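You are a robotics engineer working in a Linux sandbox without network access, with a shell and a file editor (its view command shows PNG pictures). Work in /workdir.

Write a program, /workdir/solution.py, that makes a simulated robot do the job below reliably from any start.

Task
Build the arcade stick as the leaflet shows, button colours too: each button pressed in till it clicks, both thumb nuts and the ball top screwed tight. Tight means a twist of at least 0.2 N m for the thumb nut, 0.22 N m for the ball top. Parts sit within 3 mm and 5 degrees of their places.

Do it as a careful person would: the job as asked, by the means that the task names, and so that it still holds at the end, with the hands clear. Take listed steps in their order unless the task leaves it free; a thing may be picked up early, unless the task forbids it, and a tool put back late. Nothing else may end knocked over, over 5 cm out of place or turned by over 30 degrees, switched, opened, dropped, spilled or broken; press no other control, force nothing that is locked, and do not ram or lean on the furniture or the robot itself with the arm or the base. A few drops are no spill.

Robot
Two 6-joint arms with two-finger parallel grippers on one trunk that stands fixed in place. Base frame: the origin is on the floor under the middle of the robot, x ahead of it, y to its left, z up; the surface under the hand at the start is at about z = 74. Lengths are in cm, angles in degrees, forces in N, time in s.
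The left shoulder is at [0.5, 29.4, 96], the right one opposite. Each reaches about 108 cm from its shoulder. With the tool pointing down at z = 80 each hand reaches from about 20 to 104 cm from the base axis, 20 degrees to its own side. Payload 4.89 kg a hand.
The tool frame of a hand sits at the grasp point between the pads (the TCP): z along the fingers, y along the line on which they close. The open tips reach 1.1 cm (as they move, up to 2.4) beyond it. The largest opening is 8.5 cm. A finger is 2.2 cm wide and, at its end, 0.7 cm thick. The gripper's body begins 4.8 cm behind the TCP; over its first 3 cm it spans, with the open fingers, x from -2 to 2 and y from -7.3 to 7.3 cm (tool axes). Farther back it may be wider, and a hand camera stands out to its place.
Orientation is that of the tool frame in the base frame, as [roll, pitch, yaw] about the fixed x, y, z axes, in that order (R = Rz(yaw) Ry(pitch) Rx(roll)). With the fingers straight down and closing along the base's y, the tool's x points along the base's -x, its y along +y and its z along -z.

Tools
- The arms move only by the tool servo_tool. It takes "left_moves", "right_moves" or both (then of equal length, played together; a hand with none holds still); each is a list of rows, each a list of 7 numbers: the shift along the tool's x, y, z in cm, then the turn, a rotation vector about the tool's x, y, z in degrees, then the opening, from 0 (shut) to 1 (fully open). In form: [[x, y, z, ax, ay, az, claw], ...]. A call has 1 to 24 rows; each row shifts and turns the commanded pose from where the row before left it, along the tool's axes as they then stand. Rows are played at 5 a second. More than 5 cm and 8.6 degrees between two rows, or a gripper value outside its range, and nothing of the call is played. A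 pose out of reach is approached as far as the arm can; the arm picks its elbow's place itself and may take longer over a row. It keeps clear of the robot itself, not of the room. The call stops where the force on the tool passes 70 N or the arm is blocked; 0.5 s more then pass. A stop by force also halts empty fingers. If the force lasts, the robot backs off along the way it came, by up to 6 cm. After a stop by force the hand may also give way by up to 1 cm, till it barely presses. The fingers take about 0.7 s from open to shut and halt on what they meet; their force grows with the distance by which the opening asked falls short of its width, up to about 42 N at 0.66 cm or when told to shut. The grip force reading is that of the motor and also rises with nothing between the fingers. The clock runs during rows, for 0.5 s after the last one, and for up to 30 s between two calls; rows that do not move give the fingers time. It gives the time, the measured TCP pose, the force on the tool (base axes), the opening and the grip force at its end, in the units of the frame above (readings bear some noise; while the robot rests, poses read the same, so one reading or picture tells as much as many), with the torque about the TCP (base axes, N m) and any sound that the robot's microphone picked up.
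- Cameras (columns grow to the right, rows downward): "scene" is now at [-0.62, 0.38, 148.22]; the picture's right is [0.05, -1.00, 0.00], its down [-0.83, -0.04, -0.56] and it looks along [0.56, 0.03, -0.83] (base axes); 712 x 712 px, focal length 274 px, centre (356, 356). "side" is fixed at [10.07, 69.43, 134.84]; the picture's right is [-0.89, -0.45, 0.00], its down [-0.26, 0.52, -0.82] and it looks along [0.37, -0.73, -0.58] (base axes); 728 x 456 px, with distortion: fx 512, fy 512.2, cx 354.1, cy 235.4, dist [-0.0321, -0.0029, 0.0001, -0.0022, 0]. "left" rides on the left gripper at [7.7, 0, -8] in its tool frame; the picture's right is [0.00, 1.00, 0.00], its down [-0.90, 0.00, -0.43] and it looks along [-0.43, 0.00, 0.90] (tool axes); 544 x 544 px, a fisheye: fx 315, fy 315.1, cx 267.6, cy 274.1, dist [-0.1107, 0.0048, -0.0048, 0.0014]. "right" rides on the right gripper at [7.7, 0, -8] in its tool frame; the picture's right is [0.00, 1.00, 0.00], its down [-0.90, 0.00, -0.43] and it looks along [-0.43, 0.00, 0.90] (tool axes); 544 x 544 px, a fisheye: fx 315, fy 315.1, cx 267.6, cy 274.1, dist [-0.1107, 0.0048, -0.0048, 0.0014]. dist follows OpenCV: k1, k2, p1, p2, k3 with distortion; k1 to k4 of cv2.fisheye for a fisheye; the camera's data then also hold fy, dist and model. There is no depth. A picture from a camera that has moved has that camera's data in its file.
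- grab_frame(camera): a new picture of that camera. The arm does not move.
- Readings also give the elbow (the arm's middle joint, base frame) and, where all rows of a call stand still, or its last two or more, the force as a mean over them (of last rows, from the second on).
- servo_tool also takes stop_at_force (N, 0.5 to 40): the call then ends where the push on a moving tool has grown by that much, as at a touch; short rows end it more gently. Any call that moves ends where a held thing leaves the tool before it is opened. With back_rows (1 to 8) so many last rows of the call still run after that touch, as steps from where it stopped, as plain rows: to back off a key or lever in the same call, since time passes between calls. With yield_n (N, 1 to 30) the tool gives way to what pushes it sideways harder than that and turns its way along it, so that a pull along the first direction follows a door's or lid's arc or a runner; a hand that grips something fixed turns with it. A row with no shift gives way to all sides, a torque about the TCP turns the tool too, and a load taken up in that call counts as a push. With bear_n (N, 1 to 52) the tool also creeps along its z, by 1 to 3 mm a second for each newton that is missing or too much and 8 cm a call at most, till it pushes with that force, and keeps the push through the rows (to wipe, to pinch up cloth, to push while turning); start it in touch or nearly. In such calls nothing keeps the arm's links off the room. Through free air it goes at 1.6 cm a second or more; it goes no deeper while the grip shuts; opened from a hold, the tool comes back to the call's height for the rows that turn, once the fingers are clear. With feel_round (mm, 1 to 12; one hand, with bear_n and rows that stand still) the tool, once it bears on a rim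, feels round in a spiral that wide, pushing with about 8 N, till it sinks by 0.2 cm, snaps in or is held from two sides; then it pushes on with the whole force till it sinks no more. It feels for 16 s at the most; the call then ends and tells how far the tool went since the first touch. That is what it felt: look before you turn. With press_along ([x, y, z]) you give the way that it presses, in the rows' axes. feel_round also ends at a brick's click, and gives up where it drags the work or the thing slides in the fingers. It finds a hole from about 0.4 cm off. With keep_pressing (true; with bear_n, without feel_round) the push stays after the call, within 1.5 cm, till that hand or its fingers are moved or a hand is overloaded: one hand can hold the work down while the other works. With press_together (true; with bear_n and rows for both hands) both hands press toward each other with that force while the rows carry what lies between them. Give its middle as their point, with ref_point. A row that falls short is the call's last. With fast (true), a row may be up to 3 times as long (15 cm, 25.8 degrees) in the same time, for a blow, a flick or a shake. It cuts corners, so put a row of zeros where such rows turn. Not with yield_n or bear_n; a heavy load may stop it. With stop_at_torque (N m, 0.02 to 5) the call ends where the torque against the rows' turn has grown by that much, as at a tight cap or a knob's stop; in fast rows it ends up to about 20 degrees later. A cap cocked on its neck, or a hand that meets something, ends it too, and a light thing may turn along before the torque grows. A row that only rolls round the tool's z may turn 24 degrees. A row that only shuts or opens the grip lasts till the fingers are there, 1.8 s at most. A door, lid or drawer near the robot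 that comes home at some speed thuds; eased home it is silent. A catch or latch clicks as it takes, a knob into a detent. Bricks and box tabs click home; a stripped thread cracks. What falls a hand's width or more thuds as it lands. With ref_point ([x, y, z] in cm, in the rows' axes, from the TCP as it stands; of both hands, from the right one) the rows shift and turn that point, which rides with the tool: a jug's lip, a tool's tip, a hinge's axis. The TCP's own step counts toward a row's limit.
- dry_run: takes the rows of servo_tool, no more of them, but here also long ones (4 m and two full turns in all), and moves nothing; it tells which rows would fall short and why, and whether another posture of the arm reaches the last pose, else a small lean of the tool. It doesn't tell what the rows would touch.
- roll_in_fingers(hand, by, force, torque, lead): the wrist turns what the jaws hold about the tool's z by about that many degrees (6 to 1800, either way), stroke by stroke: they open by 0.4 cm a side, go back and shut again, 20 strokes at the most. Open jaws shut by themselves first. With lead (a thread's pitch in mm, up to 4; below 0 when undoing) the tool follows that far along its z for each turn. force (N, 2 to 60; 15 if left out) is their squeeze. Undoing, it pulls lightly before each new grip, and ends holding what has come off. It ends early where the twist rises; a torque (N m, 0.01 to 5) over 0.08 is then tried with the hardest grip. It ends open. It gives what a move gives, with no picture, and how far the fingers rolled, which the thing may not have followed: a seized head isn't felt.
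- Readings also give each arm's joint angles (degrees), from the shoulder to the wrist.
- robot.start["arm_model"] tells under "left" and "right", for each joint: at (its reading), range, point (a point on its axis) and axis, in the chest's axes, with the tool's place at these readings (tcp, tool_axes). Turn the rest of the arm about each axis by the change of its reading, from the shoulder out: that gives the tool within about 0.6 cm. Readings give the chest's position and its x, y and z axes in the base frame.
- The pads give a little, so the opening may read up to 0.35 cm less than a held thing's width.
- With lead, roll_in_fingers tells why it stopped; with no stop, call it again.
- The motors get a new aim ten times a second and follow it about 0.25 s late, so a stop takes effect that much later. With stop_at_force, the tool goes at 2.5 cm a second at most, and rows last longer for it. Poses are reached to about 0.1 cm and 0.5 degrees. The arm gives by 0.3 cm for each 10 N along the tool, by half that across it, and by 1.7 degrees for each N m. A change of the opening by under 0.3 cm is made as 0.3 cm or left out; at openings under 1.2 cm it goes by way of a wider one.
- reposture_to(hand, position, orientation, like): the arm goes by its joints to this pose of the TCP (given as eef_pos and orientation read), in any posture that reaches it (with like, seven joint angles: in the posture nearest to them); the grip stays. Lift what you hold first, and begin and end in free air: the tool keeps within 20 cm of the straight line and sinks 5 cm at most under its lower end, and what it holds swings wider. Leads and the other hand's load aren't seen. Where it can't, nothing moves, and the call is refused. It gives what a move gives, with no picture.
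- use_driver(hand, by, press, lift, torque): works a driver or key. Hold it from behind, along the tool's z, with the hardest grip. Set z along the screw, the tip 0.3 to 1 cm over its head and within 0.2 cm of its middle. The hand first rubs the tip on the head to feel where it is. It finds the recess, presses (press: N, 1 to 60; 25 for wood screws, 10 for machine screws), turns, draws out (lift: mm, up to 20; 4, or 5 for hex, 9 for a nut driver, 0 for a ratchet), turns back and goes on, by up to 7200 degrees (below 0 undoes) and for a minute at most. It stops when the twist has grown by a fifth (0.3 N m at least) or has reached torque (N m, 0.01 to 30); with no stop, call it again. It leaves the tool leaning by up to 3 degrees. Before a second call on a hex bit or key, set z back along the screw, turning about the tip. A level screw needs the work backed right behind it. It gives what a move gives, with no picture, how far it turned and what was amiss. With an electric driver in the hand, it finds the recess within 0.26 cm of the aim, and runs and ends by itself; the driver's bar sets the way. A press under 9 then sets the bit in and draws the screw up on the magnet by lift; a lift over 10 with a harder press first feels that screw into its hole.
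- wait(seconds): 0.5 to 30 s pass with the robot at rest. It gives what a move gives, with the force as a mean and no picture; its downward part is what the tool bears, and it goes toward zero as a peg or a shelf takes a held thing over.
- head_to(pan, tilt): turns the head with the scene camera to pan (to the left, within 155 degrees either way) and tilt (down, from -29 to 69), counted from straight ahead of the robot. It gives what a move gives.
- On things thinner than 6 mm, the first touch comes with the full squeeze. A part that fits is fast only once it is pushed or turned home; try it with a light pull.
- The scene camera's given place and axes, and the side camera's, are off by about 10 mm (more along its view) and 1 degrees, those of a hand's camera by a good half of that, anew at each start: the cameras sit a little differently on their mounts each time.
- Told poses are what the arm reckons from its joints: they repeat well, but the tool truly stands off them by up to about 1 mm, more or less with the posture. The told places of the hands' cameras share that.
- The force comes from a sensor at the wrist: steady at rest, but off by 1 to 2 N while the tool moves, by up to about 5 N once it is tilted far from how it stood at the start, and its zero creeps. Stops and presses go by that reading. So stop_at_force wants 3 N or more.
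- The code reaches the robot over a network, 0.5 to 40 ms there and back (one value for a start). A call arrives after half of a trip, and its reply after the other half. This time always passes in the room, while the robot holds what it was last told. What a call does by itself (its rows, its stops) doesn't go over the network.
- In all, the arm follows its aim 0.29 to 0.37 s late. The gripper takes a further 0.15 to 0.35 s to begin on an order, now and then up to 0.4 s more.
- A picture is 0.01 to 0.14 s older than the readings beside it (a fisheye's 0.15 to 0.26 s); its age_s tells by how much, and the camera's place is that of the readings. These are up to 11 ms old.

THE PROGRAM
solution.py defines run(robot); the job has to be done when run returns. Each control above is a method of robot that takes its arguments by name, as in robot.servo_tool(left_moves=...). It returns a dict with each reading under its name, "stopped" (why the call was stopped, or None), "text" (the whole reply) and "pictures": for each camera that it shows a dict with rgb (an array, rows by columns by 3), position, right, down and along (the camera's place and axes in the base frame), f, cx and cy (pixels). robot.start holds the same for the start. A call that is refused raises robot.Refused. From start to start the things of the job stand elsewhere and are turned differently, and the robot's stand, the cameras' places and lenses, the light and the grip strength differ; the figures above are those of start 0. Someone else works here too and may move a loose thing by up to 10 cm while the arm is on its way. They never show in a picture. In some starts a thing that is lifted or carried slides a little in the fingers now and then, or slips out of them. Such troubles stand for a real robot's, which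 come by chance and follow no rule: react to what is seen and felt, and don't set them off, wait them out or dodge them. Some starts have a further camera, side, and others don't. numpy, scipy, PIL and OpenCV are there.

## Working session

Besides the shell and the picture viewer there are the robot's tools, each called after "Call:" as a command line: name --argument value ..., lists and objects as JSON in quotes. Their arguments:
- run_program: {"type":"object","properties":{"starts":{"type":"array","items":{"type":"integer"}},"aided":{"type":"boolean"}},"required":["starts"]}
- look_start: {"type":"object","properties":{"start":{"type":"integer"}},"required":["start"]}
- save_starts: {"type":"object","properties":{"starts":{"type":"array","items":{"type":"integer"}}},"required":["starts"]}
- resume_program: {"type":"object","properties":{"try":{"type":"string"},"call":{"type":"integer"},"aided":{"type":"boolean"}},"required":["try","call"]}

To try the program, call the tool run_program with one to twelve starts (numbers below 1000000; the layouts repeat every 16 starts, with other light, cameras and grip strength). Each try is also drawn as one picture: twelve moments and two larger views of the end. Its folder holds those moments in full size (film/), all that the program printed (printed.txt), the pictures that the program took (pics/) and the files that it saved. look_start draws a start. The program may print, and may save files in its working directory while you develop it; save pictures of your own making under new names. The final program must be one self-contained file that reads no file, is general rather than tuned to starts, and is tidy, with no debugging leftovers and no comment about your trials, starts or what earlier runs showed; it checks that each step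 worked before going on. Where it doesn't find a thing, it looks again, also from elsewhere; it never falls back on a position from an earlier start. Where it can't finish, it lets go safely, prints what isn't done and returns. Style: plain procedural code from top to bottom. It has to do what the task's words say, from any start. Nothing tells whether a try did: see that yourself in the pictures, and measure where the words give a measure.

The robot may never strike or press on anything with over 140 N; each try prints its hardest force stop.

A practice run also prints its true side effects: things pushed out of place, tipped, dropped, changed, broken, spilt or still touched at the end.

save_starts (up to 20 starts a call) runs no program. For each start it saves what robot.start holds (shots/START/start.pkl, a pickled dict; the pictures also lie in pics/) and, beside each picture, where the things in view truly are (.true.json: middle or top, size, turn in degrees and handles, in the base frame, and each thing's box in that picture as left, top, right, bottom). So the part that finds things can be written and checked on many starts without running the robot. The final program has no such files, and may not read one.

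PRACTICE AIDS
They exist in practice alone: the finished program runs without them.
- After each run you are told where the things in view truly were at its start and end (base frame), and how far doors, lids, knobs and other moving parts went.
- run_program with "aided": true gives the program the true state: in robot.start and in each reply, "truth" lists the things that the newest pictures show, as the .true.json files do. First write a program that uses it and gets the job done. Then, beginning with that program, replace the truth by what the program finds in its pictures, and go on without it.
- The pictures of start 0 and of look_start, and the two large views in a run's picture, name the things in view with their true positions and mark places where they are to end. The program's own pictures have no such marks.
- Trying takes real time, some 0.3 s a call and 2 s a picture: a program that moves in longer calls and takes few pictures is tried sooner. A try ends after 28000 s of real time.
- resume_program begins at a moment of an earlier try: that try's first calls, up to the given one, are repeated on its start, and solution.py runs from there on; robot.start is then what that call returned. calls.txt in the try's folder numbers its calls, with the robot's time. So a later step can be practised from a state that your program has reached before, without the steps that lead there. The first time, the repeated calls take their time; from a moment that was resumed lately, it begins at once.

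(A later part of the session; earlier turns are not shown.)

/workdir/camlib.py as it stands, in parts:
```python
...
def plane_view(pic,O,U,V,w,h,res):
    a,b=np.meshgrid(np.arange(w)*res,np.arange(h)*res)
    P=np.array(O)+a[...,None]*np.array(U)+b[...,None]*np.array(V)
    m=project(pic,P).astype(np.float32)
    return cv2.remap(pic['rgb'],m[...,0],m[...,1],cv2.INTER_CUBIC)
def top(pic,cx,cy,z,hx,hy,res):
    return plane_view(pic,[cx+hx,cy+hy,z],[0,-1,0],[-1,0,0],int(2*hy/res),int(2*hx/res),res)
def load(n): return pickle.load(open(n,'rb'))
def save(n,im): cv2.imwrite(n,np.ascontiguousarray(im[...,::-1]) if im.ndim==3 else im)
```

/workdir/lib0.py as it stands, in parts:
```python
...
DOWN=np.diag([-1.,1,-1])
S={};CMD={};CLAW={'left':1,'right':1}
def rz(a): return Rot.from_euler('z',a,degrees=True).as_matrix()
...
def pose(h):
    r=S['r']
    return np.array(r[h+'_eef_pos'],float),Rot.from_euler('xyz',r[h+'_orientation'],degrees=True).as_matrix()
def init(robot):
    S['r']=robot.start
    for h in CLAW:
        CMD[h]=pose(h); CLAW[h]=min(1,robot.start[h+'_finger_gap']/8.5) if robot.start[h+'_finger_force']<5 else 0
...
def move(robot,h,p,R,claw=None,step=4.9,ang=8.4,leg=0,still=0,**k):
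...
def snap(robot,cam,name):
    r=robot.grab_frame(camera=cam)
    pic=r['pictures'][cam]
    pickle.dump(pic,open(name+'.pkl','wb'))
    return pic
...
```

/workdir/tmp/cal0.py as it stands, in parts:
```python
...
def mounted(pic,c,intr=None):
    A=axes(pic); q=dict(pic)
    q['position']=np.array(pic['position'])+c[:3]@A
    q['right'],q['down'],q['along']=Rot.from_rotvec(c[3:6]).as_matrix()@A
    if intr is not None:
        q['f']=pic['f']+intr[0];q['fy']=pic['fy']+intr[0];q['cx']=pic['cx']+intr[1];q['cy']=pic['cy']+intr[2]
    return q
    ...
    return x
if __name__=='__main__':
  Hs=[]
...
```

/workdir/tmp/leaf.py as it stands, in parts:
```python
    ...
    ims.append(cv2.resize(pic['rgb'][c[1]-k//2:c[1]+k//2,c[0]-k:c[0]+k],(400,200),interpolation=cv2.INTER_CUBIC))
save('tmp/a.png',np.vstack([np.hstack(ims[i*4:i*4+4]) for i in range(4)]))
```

```bash
cd /workdir; export OMP_NUM_THREADS=1 OPENBLAS_NUM_THREADS=1; cat > tmp/g1.py <<'E'
import sys; sys.path.insert(0,'.');sys.path.insert(0,'tmp')
from cal0 import *
x=np.load('tmp/cal3.npy')
C=[mounted(load(f'runs/005_start3/C{i}.pkl'),x) for i in range(9)]
def br(im): return (255*(im/255.)**.6).astype(np.uint8)
def grid(im,cx,cy,hx,hy,res,st=1):
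    im=im.copy()
    for gx in np.arange(np.ceil(cx-hx),cx+hx,st):
        r=int((cx+hx-gx)/res); cv2.line(im,(0,r),(8,r),(255,255,0)); cv2.putText(im,'%g'%gx,(10,r+4),0,.35,(255,255,0))
    for gy in np.arange(np.ceil(cy-hy),cy+hy,st):
        c=int((cy+hy-gy)/res); cv2.line(im,(c,0),(c,8),(255,255,0)); cv2.putText(im,'%g'%gy,(c-6,20),0,.35,(255,255,0))
    return im
if __name__=='__main__':
  ims=[grid(br(top(C[i],46.5,6,z,10,14,0.035)),46.5,6,10,14,.035) for i,z in ((0,79),(2,79),(0,75.5),(2,75.5))]
  save('tmp/a.png',np.vstack([np.hstack(ims[:2]),np.hstack(ims[2:])]))
E
python3 tmp/g1.py
```

```text
(no output)
```

View /workdir/tmp/a.png

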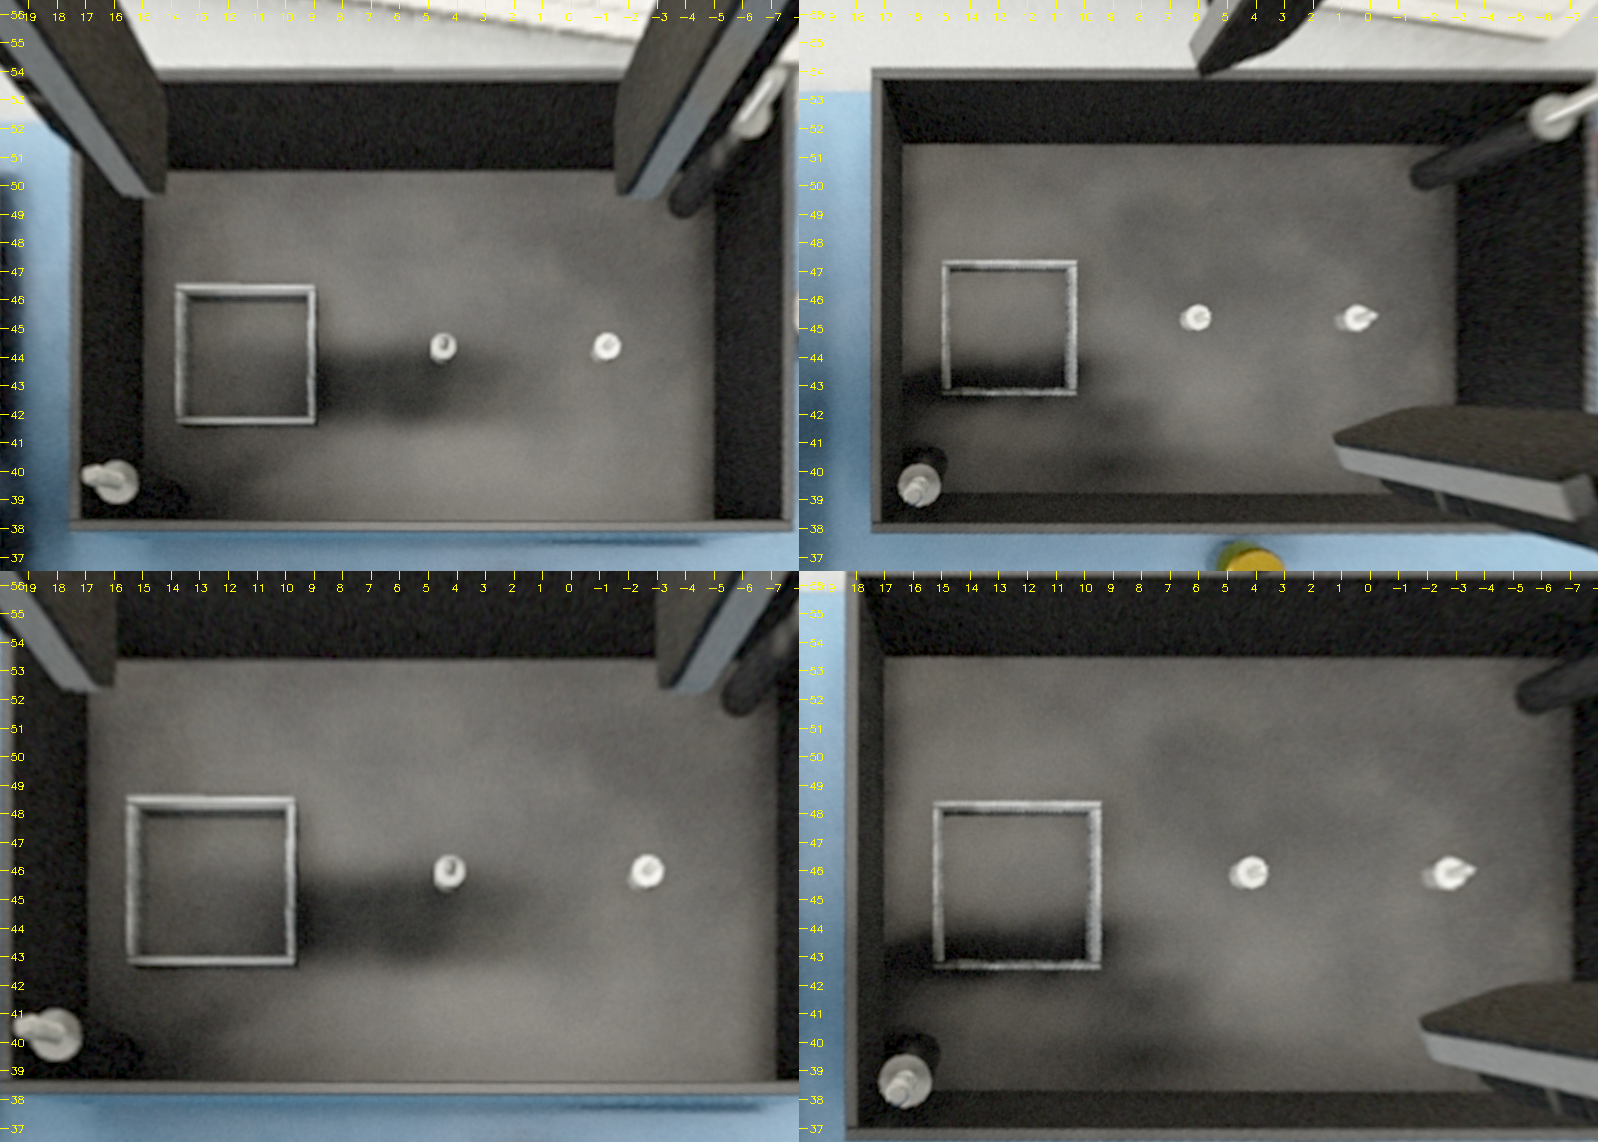

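```bash
cd /workdir; export OMP_NUM_THREADS=1 OPENBLAS_NUM_THREADS=1; cat >> camlib.py <<'E'
def side_view(pic,c,hw,z0,z1,res):
    """vertical plane through c facing the camera"""
    d=np.array(c[:2])-np.array(pic['position'][:2]);d/=np.linalg.norm(d);U=np.array([d[1],-d[0],0])
    im=plane_view(pic,np.array([c[0],c[1],z1])-U*hw,U,[0,0,-1],int(2*hw/res),int((z1-z0)/res),res)
    im=(255*(im/255.)**.7).astype(np.uint8)
    for z in np.arange(np.ceil(z0*2)/2,z1,.5):
        r=int((z1-z)/res);cv2.line(im,(0,r),(10,r),(255,255,0));cv2.putText(im,'%g'%z,(11,r+4),0,.33,(255,255,0))
    for u in np.arange(-np.floor(hw*2)/2,hw,.5):
        k=int((u+hw)/res);cv2.line(im,(k,0),(k,14 if u==0 else 7),(255,255,0))
    return im
E
cat > tmp/g2.py <<'E'
import sys; sys.path.insert(0,'.');sys.path.insert(0,'tmp')
from g1 import *
B=[mounted(load(f'runs/005_start3/B{i}.pkl'),x) for i in range(6)]
P=[mounted(load(f'runs/005_start3/P{i}.pkl'),x) for i in range(8)]
o=np.array([-.07,-.05])
r1=[side_view(p,o+[39.7,15.8],1.5,78,82,.012) for p in (C[7],C[6],B[0],B[3],B[4],P[2])]
r2=[side_view(p,o+[46,4.15],1.5,74,78,.012) for p in (C[3],C[6],C[8],B[0],B[1],B[2])]
r3=[side_view(p,o+[25.9,14.8],2.5,77,83.667,.02)[:333] for p in (B[0],B[1],B[2],B[3],B[4],B[5])]
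save('tmp/a.png',np.vstack([np.hstack(r1),np.hstack(r2),np.hstack(r3)]))
ims=[grid(br(top(B[i],30,3.5,74.76,3,5,0.02)),30,3.5,3,5,.02) for i in range(3)]
im2=[grid(br(top(B[i],25.9,14.8,z,4,5,0.02)),25.9,14.8,4,5,.02) for i,z in ((3,78),(4,78),(5,78))]
im3=[grid(br(top(C[i],45.5,12.5,z,4,5,0.02)),45.5,12.5,4,5,.02) for i,z in ((3,76),(4,76),(5,76))]
save('tmp/b.png',np.vstack([np.hstack(ims),np.hstack(im2),np.hstack(im3)]))
E
python3 tmp/g2.py
```

```text
(no output)
```

View /workdir/tmp/a.png

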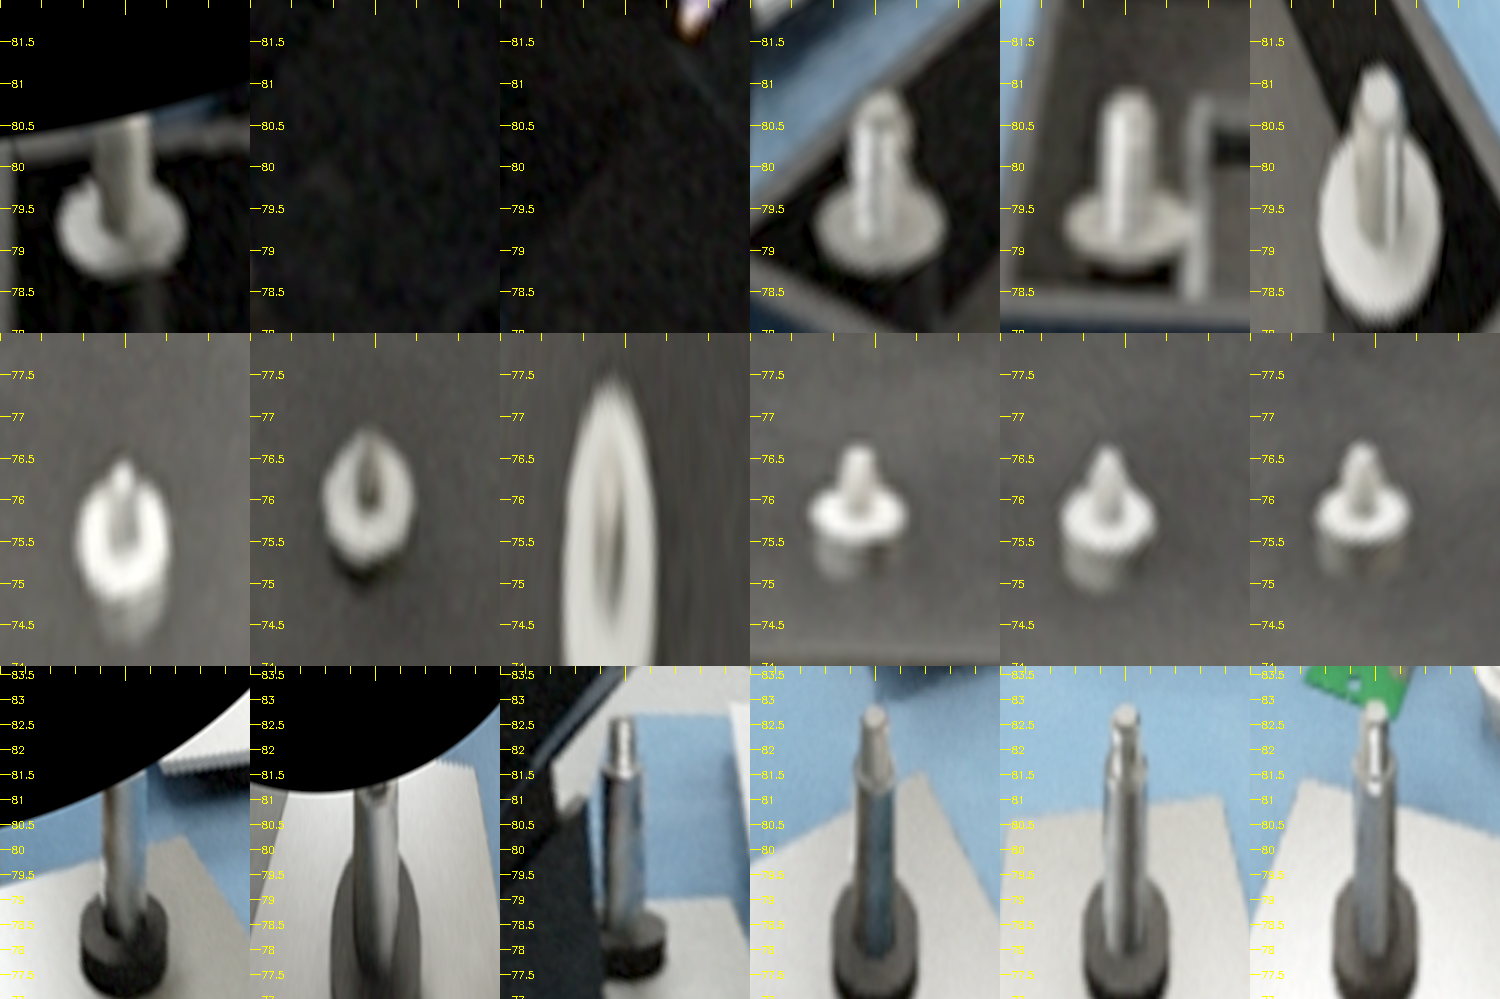

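View /workdir/tmp/b.png

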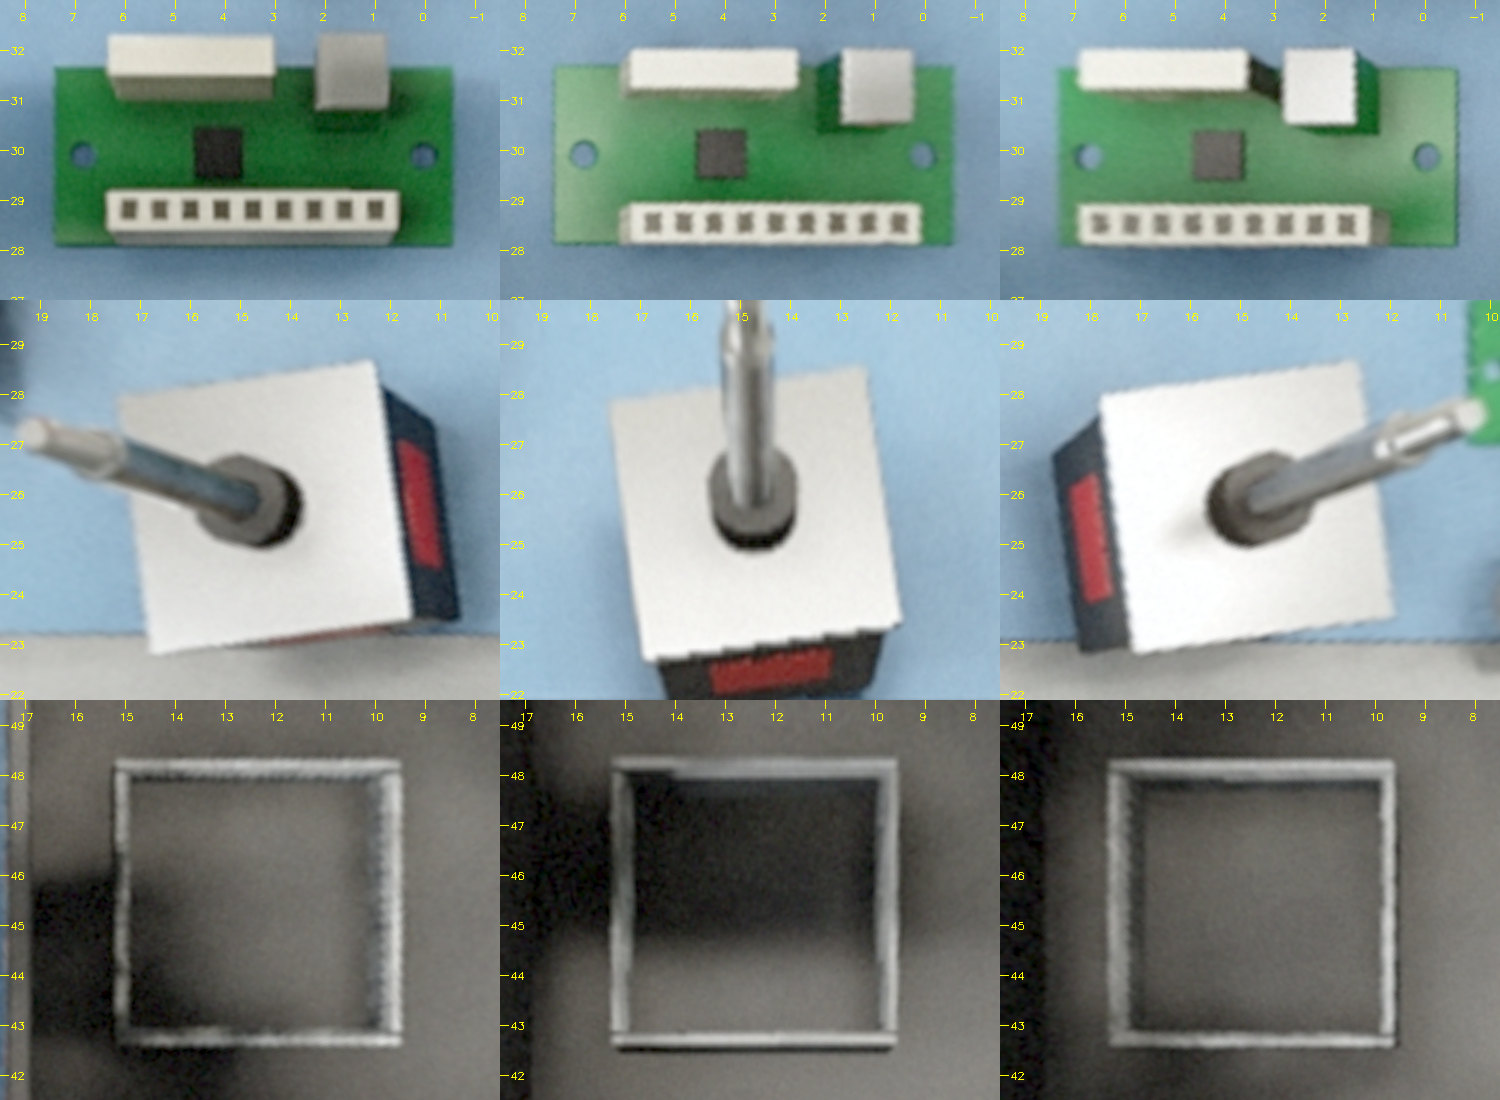

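```bash
cd /workdir; cat >> lib0.py <<'E'
STD=('eef_pos','orientation','contact_force','torque','finger_gap','finger_force','joint angles','elbow','chest','head pan','joints allow')
def tip(gap): return float(np.interp(gap,[0,1.7,3.45,5.13,6.84,8.5],[2.42,2.42,2.33,2.08,1.7,1.1]))
def note(tag,r,h):
    S['r']=r
    extra=[l for l in r['text'].split('\n') if l.strip() and not l.startswith('t:') and not any(k in l.split(':')[0] for k in STD)]
    print(tag,r['t'],r[h+'_eef_pos'],r[h+'_orientation'],'F',r[h+'_contact_force'],'T',r[h+'_torque'],'gap',r[h+'_finger_gap'],r[h+'_finger_force'],' | '.join(extra),flush=True)
    return r
def go(robot,h,p,R,claw=None,**k):
    r=move(robot,h,p,R,claw,leg=.3,still=1,**k)
    q,Q=pose(h); e=Rot.from_matrix(Q@R.T).as_rotvec()
    CMD[h]=q,Rot.from_rotvec(e*.4).as_matrix()@R
    return r
def grip(robot,h,c,tag='grip'):
    CLAW[h]=c
    return note(tag,robot.servo_tool(**{h+'_moves':[[0]*6+[c]]}),h)
def down(robot,h,d,f=4,step=.2,tag='down'):
    p,R=CMD[h]; n=min(24,int(np.ceil(d/step))); v=R.T@[0,0,-d/n]
    r=note(tag,robot.servo_tool(**{h+'_moves':[[*map(float,v),0,0,0,CLAW[h]]]*n},stop_at_force=f),h)
    CMD[h]=np.array([p[0],p[1],pose(h)[0][2] if r['stopped'] else p[2]-d]),R
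    return r
def bear(robot,h,f,n=4,tag='bear',**k):
    r=note(tag,robot.servo_tool(**{h+'_moves':[[0]*6+[CLAW[h]]]*n},bear_n=f,**k),h)
    CMD[h]=pose(h)[0],CMD[h][1]
    return r
def up(robot,h,z,claw=None):
    p,R=CMD[h]; return move(robot,h,[p[0],p[1],z],R,claw)
def truth(robot,h,names):
    r=robot.grab_frame(camera='scene')
    print('   truth',[(t['name'],t['centre'],t['yaw'],t['tilt']) for t in r['truth'] if any(n in t['name'] for n in names)])
def wrap(a,m): return (a+m/2)%m-m/2
E
cat > sol_body.py <<'E'
def run(robot):
    init(robot); h='left'
    T={t['name']:t for t in robot.start['truth']}
    o=np.array(T['dust washer']['centre'])-[44.2,-26.5,75.7]
    C=o+[56,5,0]
    def case(u,v,z): return np.array([C[0]+v,C[1]-u,z])
    # lever
    t=T['lever unit'];p=np.array(t['centre']);R=rz(wrap(t['yaw'],90))@DOWN
    go(robot,h,[p[0],p[1],86],R,7/8.5); note('over',go(robot,h,[p[0],p[1],76.7+2.05],R),h)
    grip(robot,h,0); up(robot,h,87)
    note('over',go(robot,h,case(-7.5,-.5,85),DOWN),h);snap(robot,h,'lev0')
    note('over',go(robot,h,case(-7.5,-.5,80.6),DOWN),h)
    down(robot,h,2.4); bear(robot,h,15); truth(robot,h,['lever'])
    grip(robot,h,6.5/8.5); up(robot,h,88)
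    # board
    t=T['encoder board'];p=np.array(t['centre']);R=rz(90)@DOWN
    go(robot,h,[p[0],p[1],86],R,5/8.5); note('over',go(robot,h,[p[0],p[1],74.8+2.32],R),h)
    grip(robot,h,0); up(robot,h,85)
    note('over',go(robot,h,case(4.25,0,85),R),h);snap(robot,h,'brd0')
    note('over',go(robot,h,case(4.25,0,79.6),R),h)
    down(robot,h,2); bear(robot,h,15); truth(robot,h,['board'])
    grip(robot,h,4.8/8.5); up(robot,h,88);snap(robot,h,'brd1')
    # panel
    p=np.array(T['top panel']['centre']);a=np.degrees(np.arctan2(1.4,7.6));R=rz(90+a)@DOWN
    go(robot,h,[p[0]+2,p[1]+.7,86],R,7.0/8.5); note('over',go(robot,h,[p[0]+2,p[1]+.7,79],R),h)
    down(robot,h,79-(75.9+1.98)); snap(robot,h,'pan0')
    grip(robot,h,0); note('up',up(robot,h,87),h);snap(robot,h,'pan1'); truth(robot,h,['panel'])
    R=rz(a)@DOWN
    note('over',go(robot,h,case(2,.7,87),R),h); snap(robot,h,'pan2'); truth(robot,h,['panel'])
    note('over',go(robot,h,case(2,.7,83),R),h)
    down(robot,h,3); bear(robot,h,10); truth(robot,h,['panel'])
    grip(robot,h,7/8.5); up(robot,h,88);snap(robot,h,'pan3')
    go(robot,h,[45,40,95],DOWN)
    h='right'
    for t,uv in zip([t for t in robot.start['truth'] if t['name']=='thumb nut'],[(-10.8,-6.3),(10.8,6.3)]):
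        p=np.array(t['centre']);R=rz(90)@DOWN
        go(robot,h,[p[0],p[1],86],R,4/8.5); note('over',go(robot,h,[p[0],p[1],75.05+2.38],R),h)
        grip(robot,h,0); up(robot,h,87)
        R=DOWN
        note('over',go(robot,h,case(*uv,87),R),h);note('over',go(robot,h,case(*uv,84.3),R),h);snap(robot,h,'nut0')
        down(robot,h,2); bear(robot,h,5); truth(robot,h,['nut'])
        for k in range(3):
            r=note('roll',robot.roll_in_fingers(hand=h,by=1800,force=15,torque=.3,lead=1.0),h); truth(robot,h,['nut'])
            print(r.keys())
            if 'twist' in r['text']: break
        CMD[h]=pose(h); CLAW[h]=r[h+'_finger_gap']/8.5
        up(robot,h,88);snap(robot,h,'nut1')
E
cat lib0.py sol_body.py > solution.py
```

```text
(no output)
```

Call:
run_program --starts '[0]' --aided true

```text
start 0: the program ran to its end; ended at 249 s after 80 calls; force stops 0; side effects: none; picture: runs/006_start0/film.png
truly, at the start (base frame, cm): encoder board middle [40.0, 3.5, 75.2], turned -90.0 degrees; lever unit middle [34.6, 13.3, 78.6], turned -5.0 degrees; top panel middle [51.5, 30.5, 76.6], turned 0.0 degrees; shaft sleeve middle [44.1, -3.2, 76.2], turned 37.0 degrees; dust washer middle [44.2, -26.5, 75.7], turned -90.0 degrees; thumb nut middle [43.8, -20.5, 75.3], turned -55.0 degrees; thumb nut middle [36.4, -7.7, 75.3], turned -123.0 degrees; ball top middle [35.3, -17.8, 76.3], turned -64.0 degrees; blue arcade button middle [56.6, -20.0, 76.0], turned -90.0 degrees; blue arcade button middle [47.3, -31.7, 76.0], turned 79.0 degrees; red arcade button middle [62.8, -13.5, 76.0], turned -90.0 degrees; red arcade button middle [50.4, -20.0, 76.0], turned -90.0 degrees; yellow arcade button middle [72.2, -23.4, 75.4], turned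 -12.0 degrees; yellow arcade button middle [48.1, -12.9, 76.0], turned -173.0 degrees; green arcade button middle [56.6, -26.5, 76.0], turned -90.0 degrees; green arcade button middle [62.8, -20.0, 76.0], turned -90.0 degrees
truly, at the end (base frame, cm): encoder board middle [56.0, 0.7, 77.1], turned -90.0 degrees; lever unit middle [55.5, 12.5, 79.3], turned 0.0 degrees; top panel middle [55.8, 5.0, 80.9], turned -86.0 degrees; shaft sleeve middle [44.1, -3.2, 76.2], turned 37.0 degrees; dust washer middle [44.2, -26.5, 75.7], turned -90.0 degrees; thumb nut middle [48.8, 15.2, 81.8], turned -87.0 degrees; thumb nut middle [36.7, 1.1, 75.3], turned -140.0 degrees; ball top middle [35.3, -17.8, 76.3], turned -64.0 degrees; blue arcade button middle [56.6, -20.0, 76.0], turned -90.0 degrees; blue arcade button middle [47.3, -31.7, 76.0], turned 79.0 degrees; red arcade button middle [62.8, -13.5, 76.0], turned -90.0 degrees; red arcade button middle [50.4, -20.0, 76.0], turned -90.0 degrees; yellow arcade button middle [72.2, -23.4, 75.4], turned -12.0 degrees; yellow arcade button middle [48.1, -12.9, 76.0], turned -173.0 degrees; green arcade button middle [56.6, -26.5, 76.0], turned -90.0 degrees; green arcade button middle [62.8, -20.0, 76.0], turned -90.0 degrees
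0.0] F [-0.7, -1.0, 1.4] T [0.15, -0.1, -0.01] gap 0.0 33.7 left_mean force: [0.08, -0.11, 0.07] | right_mean force: [-0.45, -1.14, 2.13] | fingers rolled: 0.0 | strokes: 0 | stopped: the jaws are shut, and hold nothing
   truth [('thumb nut', [48.8, 15.2, 81.8], -87.0, 0), ('thumb nut', [36.7, 1.1, 75.3], -140.0, 0)]
dict_keys(['stopped', 'text', 't', 'left_eef_pos', 'left_orientation', 'left_contact_force', 'left_mean force', 'left_torque', 'left_finger_gap', 'left_finger_force', 'left_joint angles', 'left_elbow', 'right_eef_pos', 'right_orientation', 'right_contact_force', 'right_mean force', 'right_torque', 'right_finger_gap', 'right_finger_force', 'right_joint angles', 'right_elbow', 'chest position', 'chest axes', 'head pan, tilt', 'fingers rolled', 'strokes', 'truth', 'pictures'])
roll 245.4 [62.24, -5.82, 83.53] [-179.8, -0.1, -180.0] F [-0.3, -1.2, 1.7] T [0.15, -0.08, -0.01] gap 0.0 34.1 left_mean force: [0.07, -0.1, 0.08] | right_mean force: [-0.38, -1.14, 1.43] | fingers rolled: 0.0 | strokes: 0 | stopped: the jaws are shut, and hold nothing
   truth [('thumb nut', [48.8, 15.2, 81.8], -87.0, 0), ('thumb nut', [36.7, 1.1, 75.3], -140.0, 0)]
dict_keys(['stopped', 'text', 't', 'left_eef_pos', 'left_orientation', 'left_contact_force', 'left_mean force', 'left_torque', 'left_finger_gap', 'left_finger_force', 'left_joint angles', 'left_elbow', 'right_eef_pos', 'right_orientation', 'right_contact_force', 'right_mean force', 'right_torque', 'right_finger_gap', 'right_finger_force', 'right_joint angles', 'right_elbow', 'chest position', 'chest axes', 'head pan, tilt', 'fingers rolled', 'strokes', 'truth', 'pictures'])
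roll 247.6 [62.24, -5.82, 83.52] [-179.8, -0.1, -180.0] F [-0.3, -1.1, 1.5] T [0.17, -0.05, -0.01] gap 0.0 33.8 left_mean force: [0.06, -0.11, 0.06] | right_mean force: [-0.39, -1.14, 1.42] | fingers rolled: 0.0 | strokes: 0 | stopped: the jaws are shut, and hold nothing
   truth [('thumb nut', [48.8, 15.2, 81.8], -87.0, 0), ('thumb nut', [36.7, 1.1, 75.3], -140.0, 0)]
dict_keys(['stopped', 'text', 't', 'left_eef_pos', 'left_orientation', 'left_contact_force', 'left_mean force', 'left_torque', 'left_finger_gap', 'left_finger_force', 'left_joint angles', 'left_elbow', 'right_eef_pos', 'right_orientation', 'right_contact_force', 'right_mean force', 'right_torque', 'right_finger_gap', 'right_finger_force', 'right_joint angles', 'right_elbow', 'chest position', 'chest axes', 'head pan, tilt', 'fingers rolled', 'strokes', 'truth', 'pictures'])
```

```bash
cd /workdir; grep -v dict_keys runs/006_start0/printed.txt | sed 's/left_mean force: \[[^]]*\] | right_mean force: \[[^]]*\]//' | cut -c1-330 | head -60
```

```text
over 3.9 [34.67, 13.31, 78.79] [179.9, 0.0, 175.1] F [-0.5, 0.2, -0.2] T [-0.03, -0.06, 0.0] gap 7.03 0.1 
grip 6.1 [34.66, 13.32, 78.8] [179.9, 0.0, 175.1] F [-0.1, 0.1, 0.0] T [-0.01, -0.03, 0.0] gap 5.28 41.3 
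over 9.2 [55.53, 12.42, 85.05] [179.9, 0.2, 179.8] F [-0.1, 0.3, -1.4] T [-0.03, -0.03, 0.01] gap 5.28 41.2 
over 10.4 [55.46, 12.55, 80.6] [179.9, 0.2, 179.8] F [-0.1, 0.5, -1.2] T [-0.07, -0.03, 0.03] gap 5.28 41.7 
down 12.5 [55.5, 12.56, 79.49] [179.9, 0.2, 180.0] F [0.3, 0.4, 0.3] T [-0.06, 0.0, 0.02] gap 5.28 41.4 stopped in row 8 (left hand): the force on the tool changed by as much as was asked; the commanded pose now lies on the row's line, as far along as the tool got
bear 14.0 [55.51, 12.55, 79.47] [179.9, 0.1, 179.9] F [0.9, 1.9, 11.8] T [-0.07, 0.24, 0.0] gap 5.28 42.2 
   truth [('lever unit', [55.5, 12.5, 79.3], 0.0, 0)]
grip 16.1 [55.5, 12.54, 79.48] [179.9, 0.2, 180.0] F [-0.2, -0.1, -0.3] T [-0.08, -0.01, 0.02] gap 6.5 0.1 
over 21.7 [39.99, 3.5, 77.13] [179.9, -0.2, -90.0] F [-1.2, 0.4, -0.2] T [-0.06, -0.18, 0.02] gap 5.02 0.1 
grip 23.5 [39.98, 3.51, 77.13] [-180.0, -0.3, -90.0] F [-0.7, 0.2, -0.4] T [-0.02, -0.11, 0.02] gap 3.61 42.5 
over 26.4 [56.04, 0.72, 85.02] [-180.0, -0.3, -90.0] F [0.0, 0.2, -0.2] T [-0.03, 0.0, 0.02] gap 3.61 41.8 
over 27.9 [55.98, 0.8, 79.58] [-180.0, -0.3, -90.0] F [-0.3, 0.4, 0.0] T [-0.05, -0.04, 0.02] gap 3.61 41.5 
down 29.4 [55.96, 0.78, 79.04] [-180.0, -0.3, -90.0] F [-0.4, 0.3, 0.0] T [-0.03, -0.06, 0.01] gap 3.61 41.8 stopped in row 5 (left hand): the force on the tool changed by as much as was asked; the commanded pose now lies on the row's line, as far along as the tool got
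bear 30.8 [56.0, 0.75, 79.03] [-180.0, -0.2, -90.1] F [-3.8, 3.2, 15.8] T [-0.18, 0.03, -0.03] gap 3.61 41.4 
   truth [('encoder board', [56.0, 0.7, 77.1], -90.0, 0)]
grip 32.5 [55.99, 0.76, 79.04] [-180.0, -0.2, -90.1] F [-0.2, 0.2, 0.1] T [-0.01, -0.04, 0.01] gap 4.75 0.1 
over 37.4 [53.53, 31.18, 79.07] [-179.9, -0.2, -79.5] F [-0.3, 0.3, -0.4] T [-0.04, -0.05, 0.0] gap 7.07 0.0 
down 39.2 [53.5, 31.16, 77.94] [-179.9, -0.1, -79.5] F [-0.3, 0.1, -0.2] T [-0.01, -0.05, 0.02] gap 7.07 0.0 
grip 41.3 [53.51, 31.17, 77.97] [-179.7, -0.2, -79.5] F [-0.4, 0.1, 1.4] T [0.18, -0.26, 0.04] gap 4.86 40.5 
up 42.3 [53.48, 31.17, 86.91] [-179.9, -0.1, -79.4] F [0.0, 0.3, -2.2] T [-0.02, -0.05, 0.0] gap 4.86 40.2 
   truth [('top panel', [51.5, 30.3, 85.6], 4.0, 0)]
over 45.7 [56.71, 2.96, 86.91] [180.0, 0.0, -169.5] F [0.0, -0.1, -1.6] T [-0.03, -0.01, 0.01] gap 4.86 39.9 
   truth [('top panel', [55.9, 4.9, 85.5], -86.0, 0)]
over 47.0 [56.72, 3.05, 82.98] [180.0, 0.0, -169.4] F [0.2, 0.2, -1.9] T [-0.05, 0.01, 0.02] gap 4.86 40.5 
down 48.7 [56.75, 2.99, 82.28] [-179.8, 0.1, -169.5] F [-0.4, -0.5, -0.8] T [0.07, 0.01, 0.05] gap 4.86 40.1 stopped in row 6 (left hand): the force on the tool changed by as much as was asked; the commanded pose now lies on the row's line, as far along as the tool got
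bear 50.3 [56.77, 3.0, 82.26] [-179.6, 0.4, -169.6] F [-3.2, 0.9, 12.2] T [-0.11, -0.1, 0.05] gap 4.83 40.1 
   truth [('top panel', [55.9, 4.9, 80.9], -86.0, 0)]
grip 52.4 [56.78, 2.96, 82.27] [-179.6, 0.2, -169.6] F [-0.1, -0.1, -0.6] T [0.02, -0.01, 0.02] gap 7.03 0.0 
over 61.0 [43.78, -20.57, 77.36] [-179.9, 0.1, -90.1] F [-0.1, -0.5, 1.3] T [0.07, -0.01, 0.02] gap 4.03 0.1 
grip 62.4 [43.77, -20.57, 77.37] [-179.8, 0.1, -90.1] F [-0.5, -0.8, 1.4] T [0.11, -0.04, 0.02] gap 2.47 41.8 
over 66.6 [49.71, 15.88, 87.04] [-179.9, 0.0, 180.0] F [0.3, -0.4, -0.2] T [0.07, 0.05, 0.01] gap 2.47 41.9 
over 67.8 [49.72, 15.79, 84.31] [-179.9, 0.0, 180.0] F [0.0, -0.4, 0.9] T [0.07, 0.0, 0.02] gap 2.47 42.5 
down 69.5 [49.71, 15.77, 83.86] [-179.9, 0.0, 180.0] F [-0.3, -1.0, 1.0] T [0.15, -0.04, 0.01] gap 2.47 41.9 stopped in row 5 (right hand): the force on the tool changed by as much as was asked; the commanded pose now lies on the row's line, as far along as the tool got
bear 70.9 [49.71, 15.77, 83.86] [-179.9, 0.1, 180.0] F [-0.9, -1.2, 4.7] T [0.06, -0.01, 0.01] gap 2.47 42.0 
   truth [('thumb nut', [49.9, 15.6, 81.8], -145.0, 1), ('thumb nut', [36.4, -7.7, 75.3], -123.0, 0)]
roll 134.7 [49.96, 15.67, 84.13] [-179.6, -0.5, 70.2] F [-0.2, -0.9, 1.0] T [0.14, -0.03, 0.0] gap 3.8 0.0  | fingers rolled: 1010.0 | strokes: 7
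   truth [('thumb nut', [50.0, 15.3, 81.8], -73.0, 0), ('thumb nut', [36.4, -7.7, 75.3], -123.0, 0)]
roll 197.0 [49.97, 15.53, 84.54] [-179.8, -1.1, 69.7] F [-0.3, -0.1, 0.7] T [0.02, -0.04, -0.01] gap 3.76 0.0  | fingers rolled: 900.0 | strokes: 6
   truth [('thumb nut', [50.3, 15.8, 81.7], 106.0, 7), ('thumb nut', [36.4, -7.7, 75.3], -123.0, 0)]
roll 226.3 [49.88, 15.47, 84.85] [179.5, 0.6, -110.4] F [0.2, -1.2, 1.9] T [0.12, -0.02, 0.0] gap 0.0 32.1  | fingers rolled: 180.0 | strokes: 2 | stopped: the grip shut on nothing
   truth [('thumb nut', [48.7, 15.2, 81.7], -87.0, 3), ('thumb nut', [36.4, -7.7, 75.3], -123.0, 0)]
over 230.9 [36.42, -7.64, 77.44] [-180.0, 0.2, -89.7] F [0.1, -0.5, 0.6] T [0.09, 0.02, 0.0] gap 3.99 0.0 
grip 232.3 [36.41, -7.64, 77.45] [-180.0, 0.2, -89.7] F [0.0, -0.3, 0.7] T [0.05, 0.02, 0.01] gap 0.0 33.6 
over 236.5 [62.34, -5.8, 86.99] [-179.9, 0.1, -180.0] F [-0.5, -0.5, 1.0] T [0.09, -0.07, -0.01] gap 0.0 34.0 
over 237.8 [62.26, -5.8, 84.28] [-179.8, -0.1, -180.0] F [0.1, -0.1, 1.0] T [0.02, 0.03, -0.01] gap 0.0 33.5 
down 239.6 [62.24, -5.81, 83.52] [-179.8, -0.1, -180.0] F [-0.7, -1.1, 1.7] T [0.17, -0.07, 0.0] gap 0.0 31.9 stopped in row 6 (right hand): the force on the tool changed by as much as was asked; the commanded pose now lies on the row's line, as far along as the tool got
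bear 241.0 [62.24, -5.81, 83.52] [-179.8, -0.1, -180.0] F [-0.8, -1.3, 4.1] T [0.17, -0.05, -0.01] gap 0.0 31.2 
   truth [('thumb nut', [48.8, 15.2, 81.8], -87.0, 0), ('thumb nut', [36.7, 1.1, 75.3], -140.0, 0)]
roll 243.2 [62.24, -5.82, 83.52] [-179.8, -0.1, -180.0] F [-0.7, -1.0, 1.4] T [0.15, -0.1, -0.01] gap 0.0 33.7  | fingers rolled: 0.0 | strokes: 0 | stopped: the jaws are shut, and hold nothing
   truth [('thumb nut', [48.8, 15.2, 81.8], -87.0, 0), ('thumb nut', [36.7, 1.1, 75.3], -140.0, 0)]
roll 245.4 [62.24, -5.82, 83.53] [-179.8, -0.1, -180.0] F [-0.3, -1.2, 1.7] T [0.15, -0.08, -0.01] gap 0.0 34.1  | fingers rolled: 0.0 | strokes: 0 | stopped: the jaws are shut, and hold nothing
   truth [('thumb nut', [48.8, 15.2, 81.8], -87.0, 0), ('thumb nut', [36.7, 1.1, 75.3], -140.0, 0)]
roll 247.6 [62.24, -5.82, 83.52] [-179.8, -0.1, -180.0] F [-0.3, -1.1, 1.5] T [0.17, -0.05, -0.01] gap 0.0 33.8  | fingers rolled: 0.0 | strokes: 0 | stopped: the jaws are shut, and hold nothing
   truth [('thumb nut', [48.8, 15.2, 81.8], -87.0, 0), ('thumb nut', [36.7, 1.1, 75.3], -140.0, 0)]
```

View /workdir/runs/006_start0/film.png

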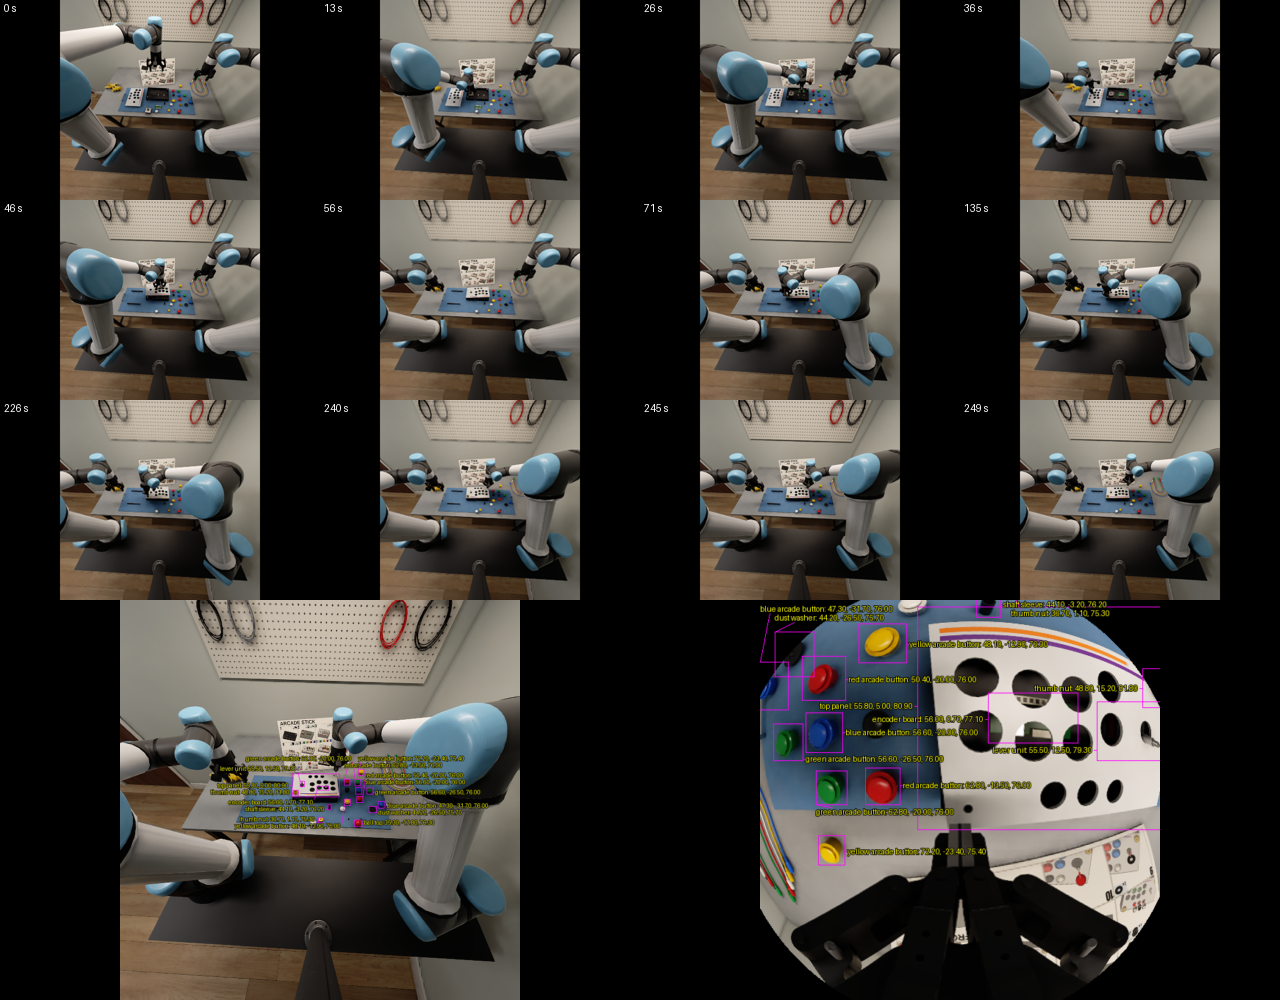

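```bash
cd /workdir; cat > tmp/sh.py <<'E'
import sys; sys.path.insert(0,'.')
from camlib import *
# usage: sh.py dir cols scale x0,y0,x1,y1 names...
d=sys.argv[1];cols=int(sys.argv[2]);sc=float(sys.argv[3]);b=list(map(int,sys.argv[4].split(',')))
ims=[]
for n in sys.argv[5:]:
    im=load(f'{d}/{n}.pkl')['rgb'] if not n.endswith('.png') else cv2.imread(f'{d}/{n}')[...,::-1]
    im=im[::-1,::-1][b[1]:b[3],b[0]:b[2]]
    im=(255*(im/255.)**.75).astype(np.uint8)
    im=cv2.resize(im,None,fx=sc,fy=sc,interpolation=cv2.INTER_CUBIC);cv2.putText(im,n.split('/')[-1],(4,14),0,.5,(255,255,0));ims.append(im)
while len(ims)%cols: ims.append(0*ims[0])
save('tmp/a.png',np.vstack([np.hstack(ims[i:i+cols]) for i in range(0,len(ims),cols)]))
E
python3 tmp/sh.py runs/006_start0 3 1 0,0,544,544 lev0 brd0 brd1 pan0 pan1 pan2
```

```text
(no output)
```

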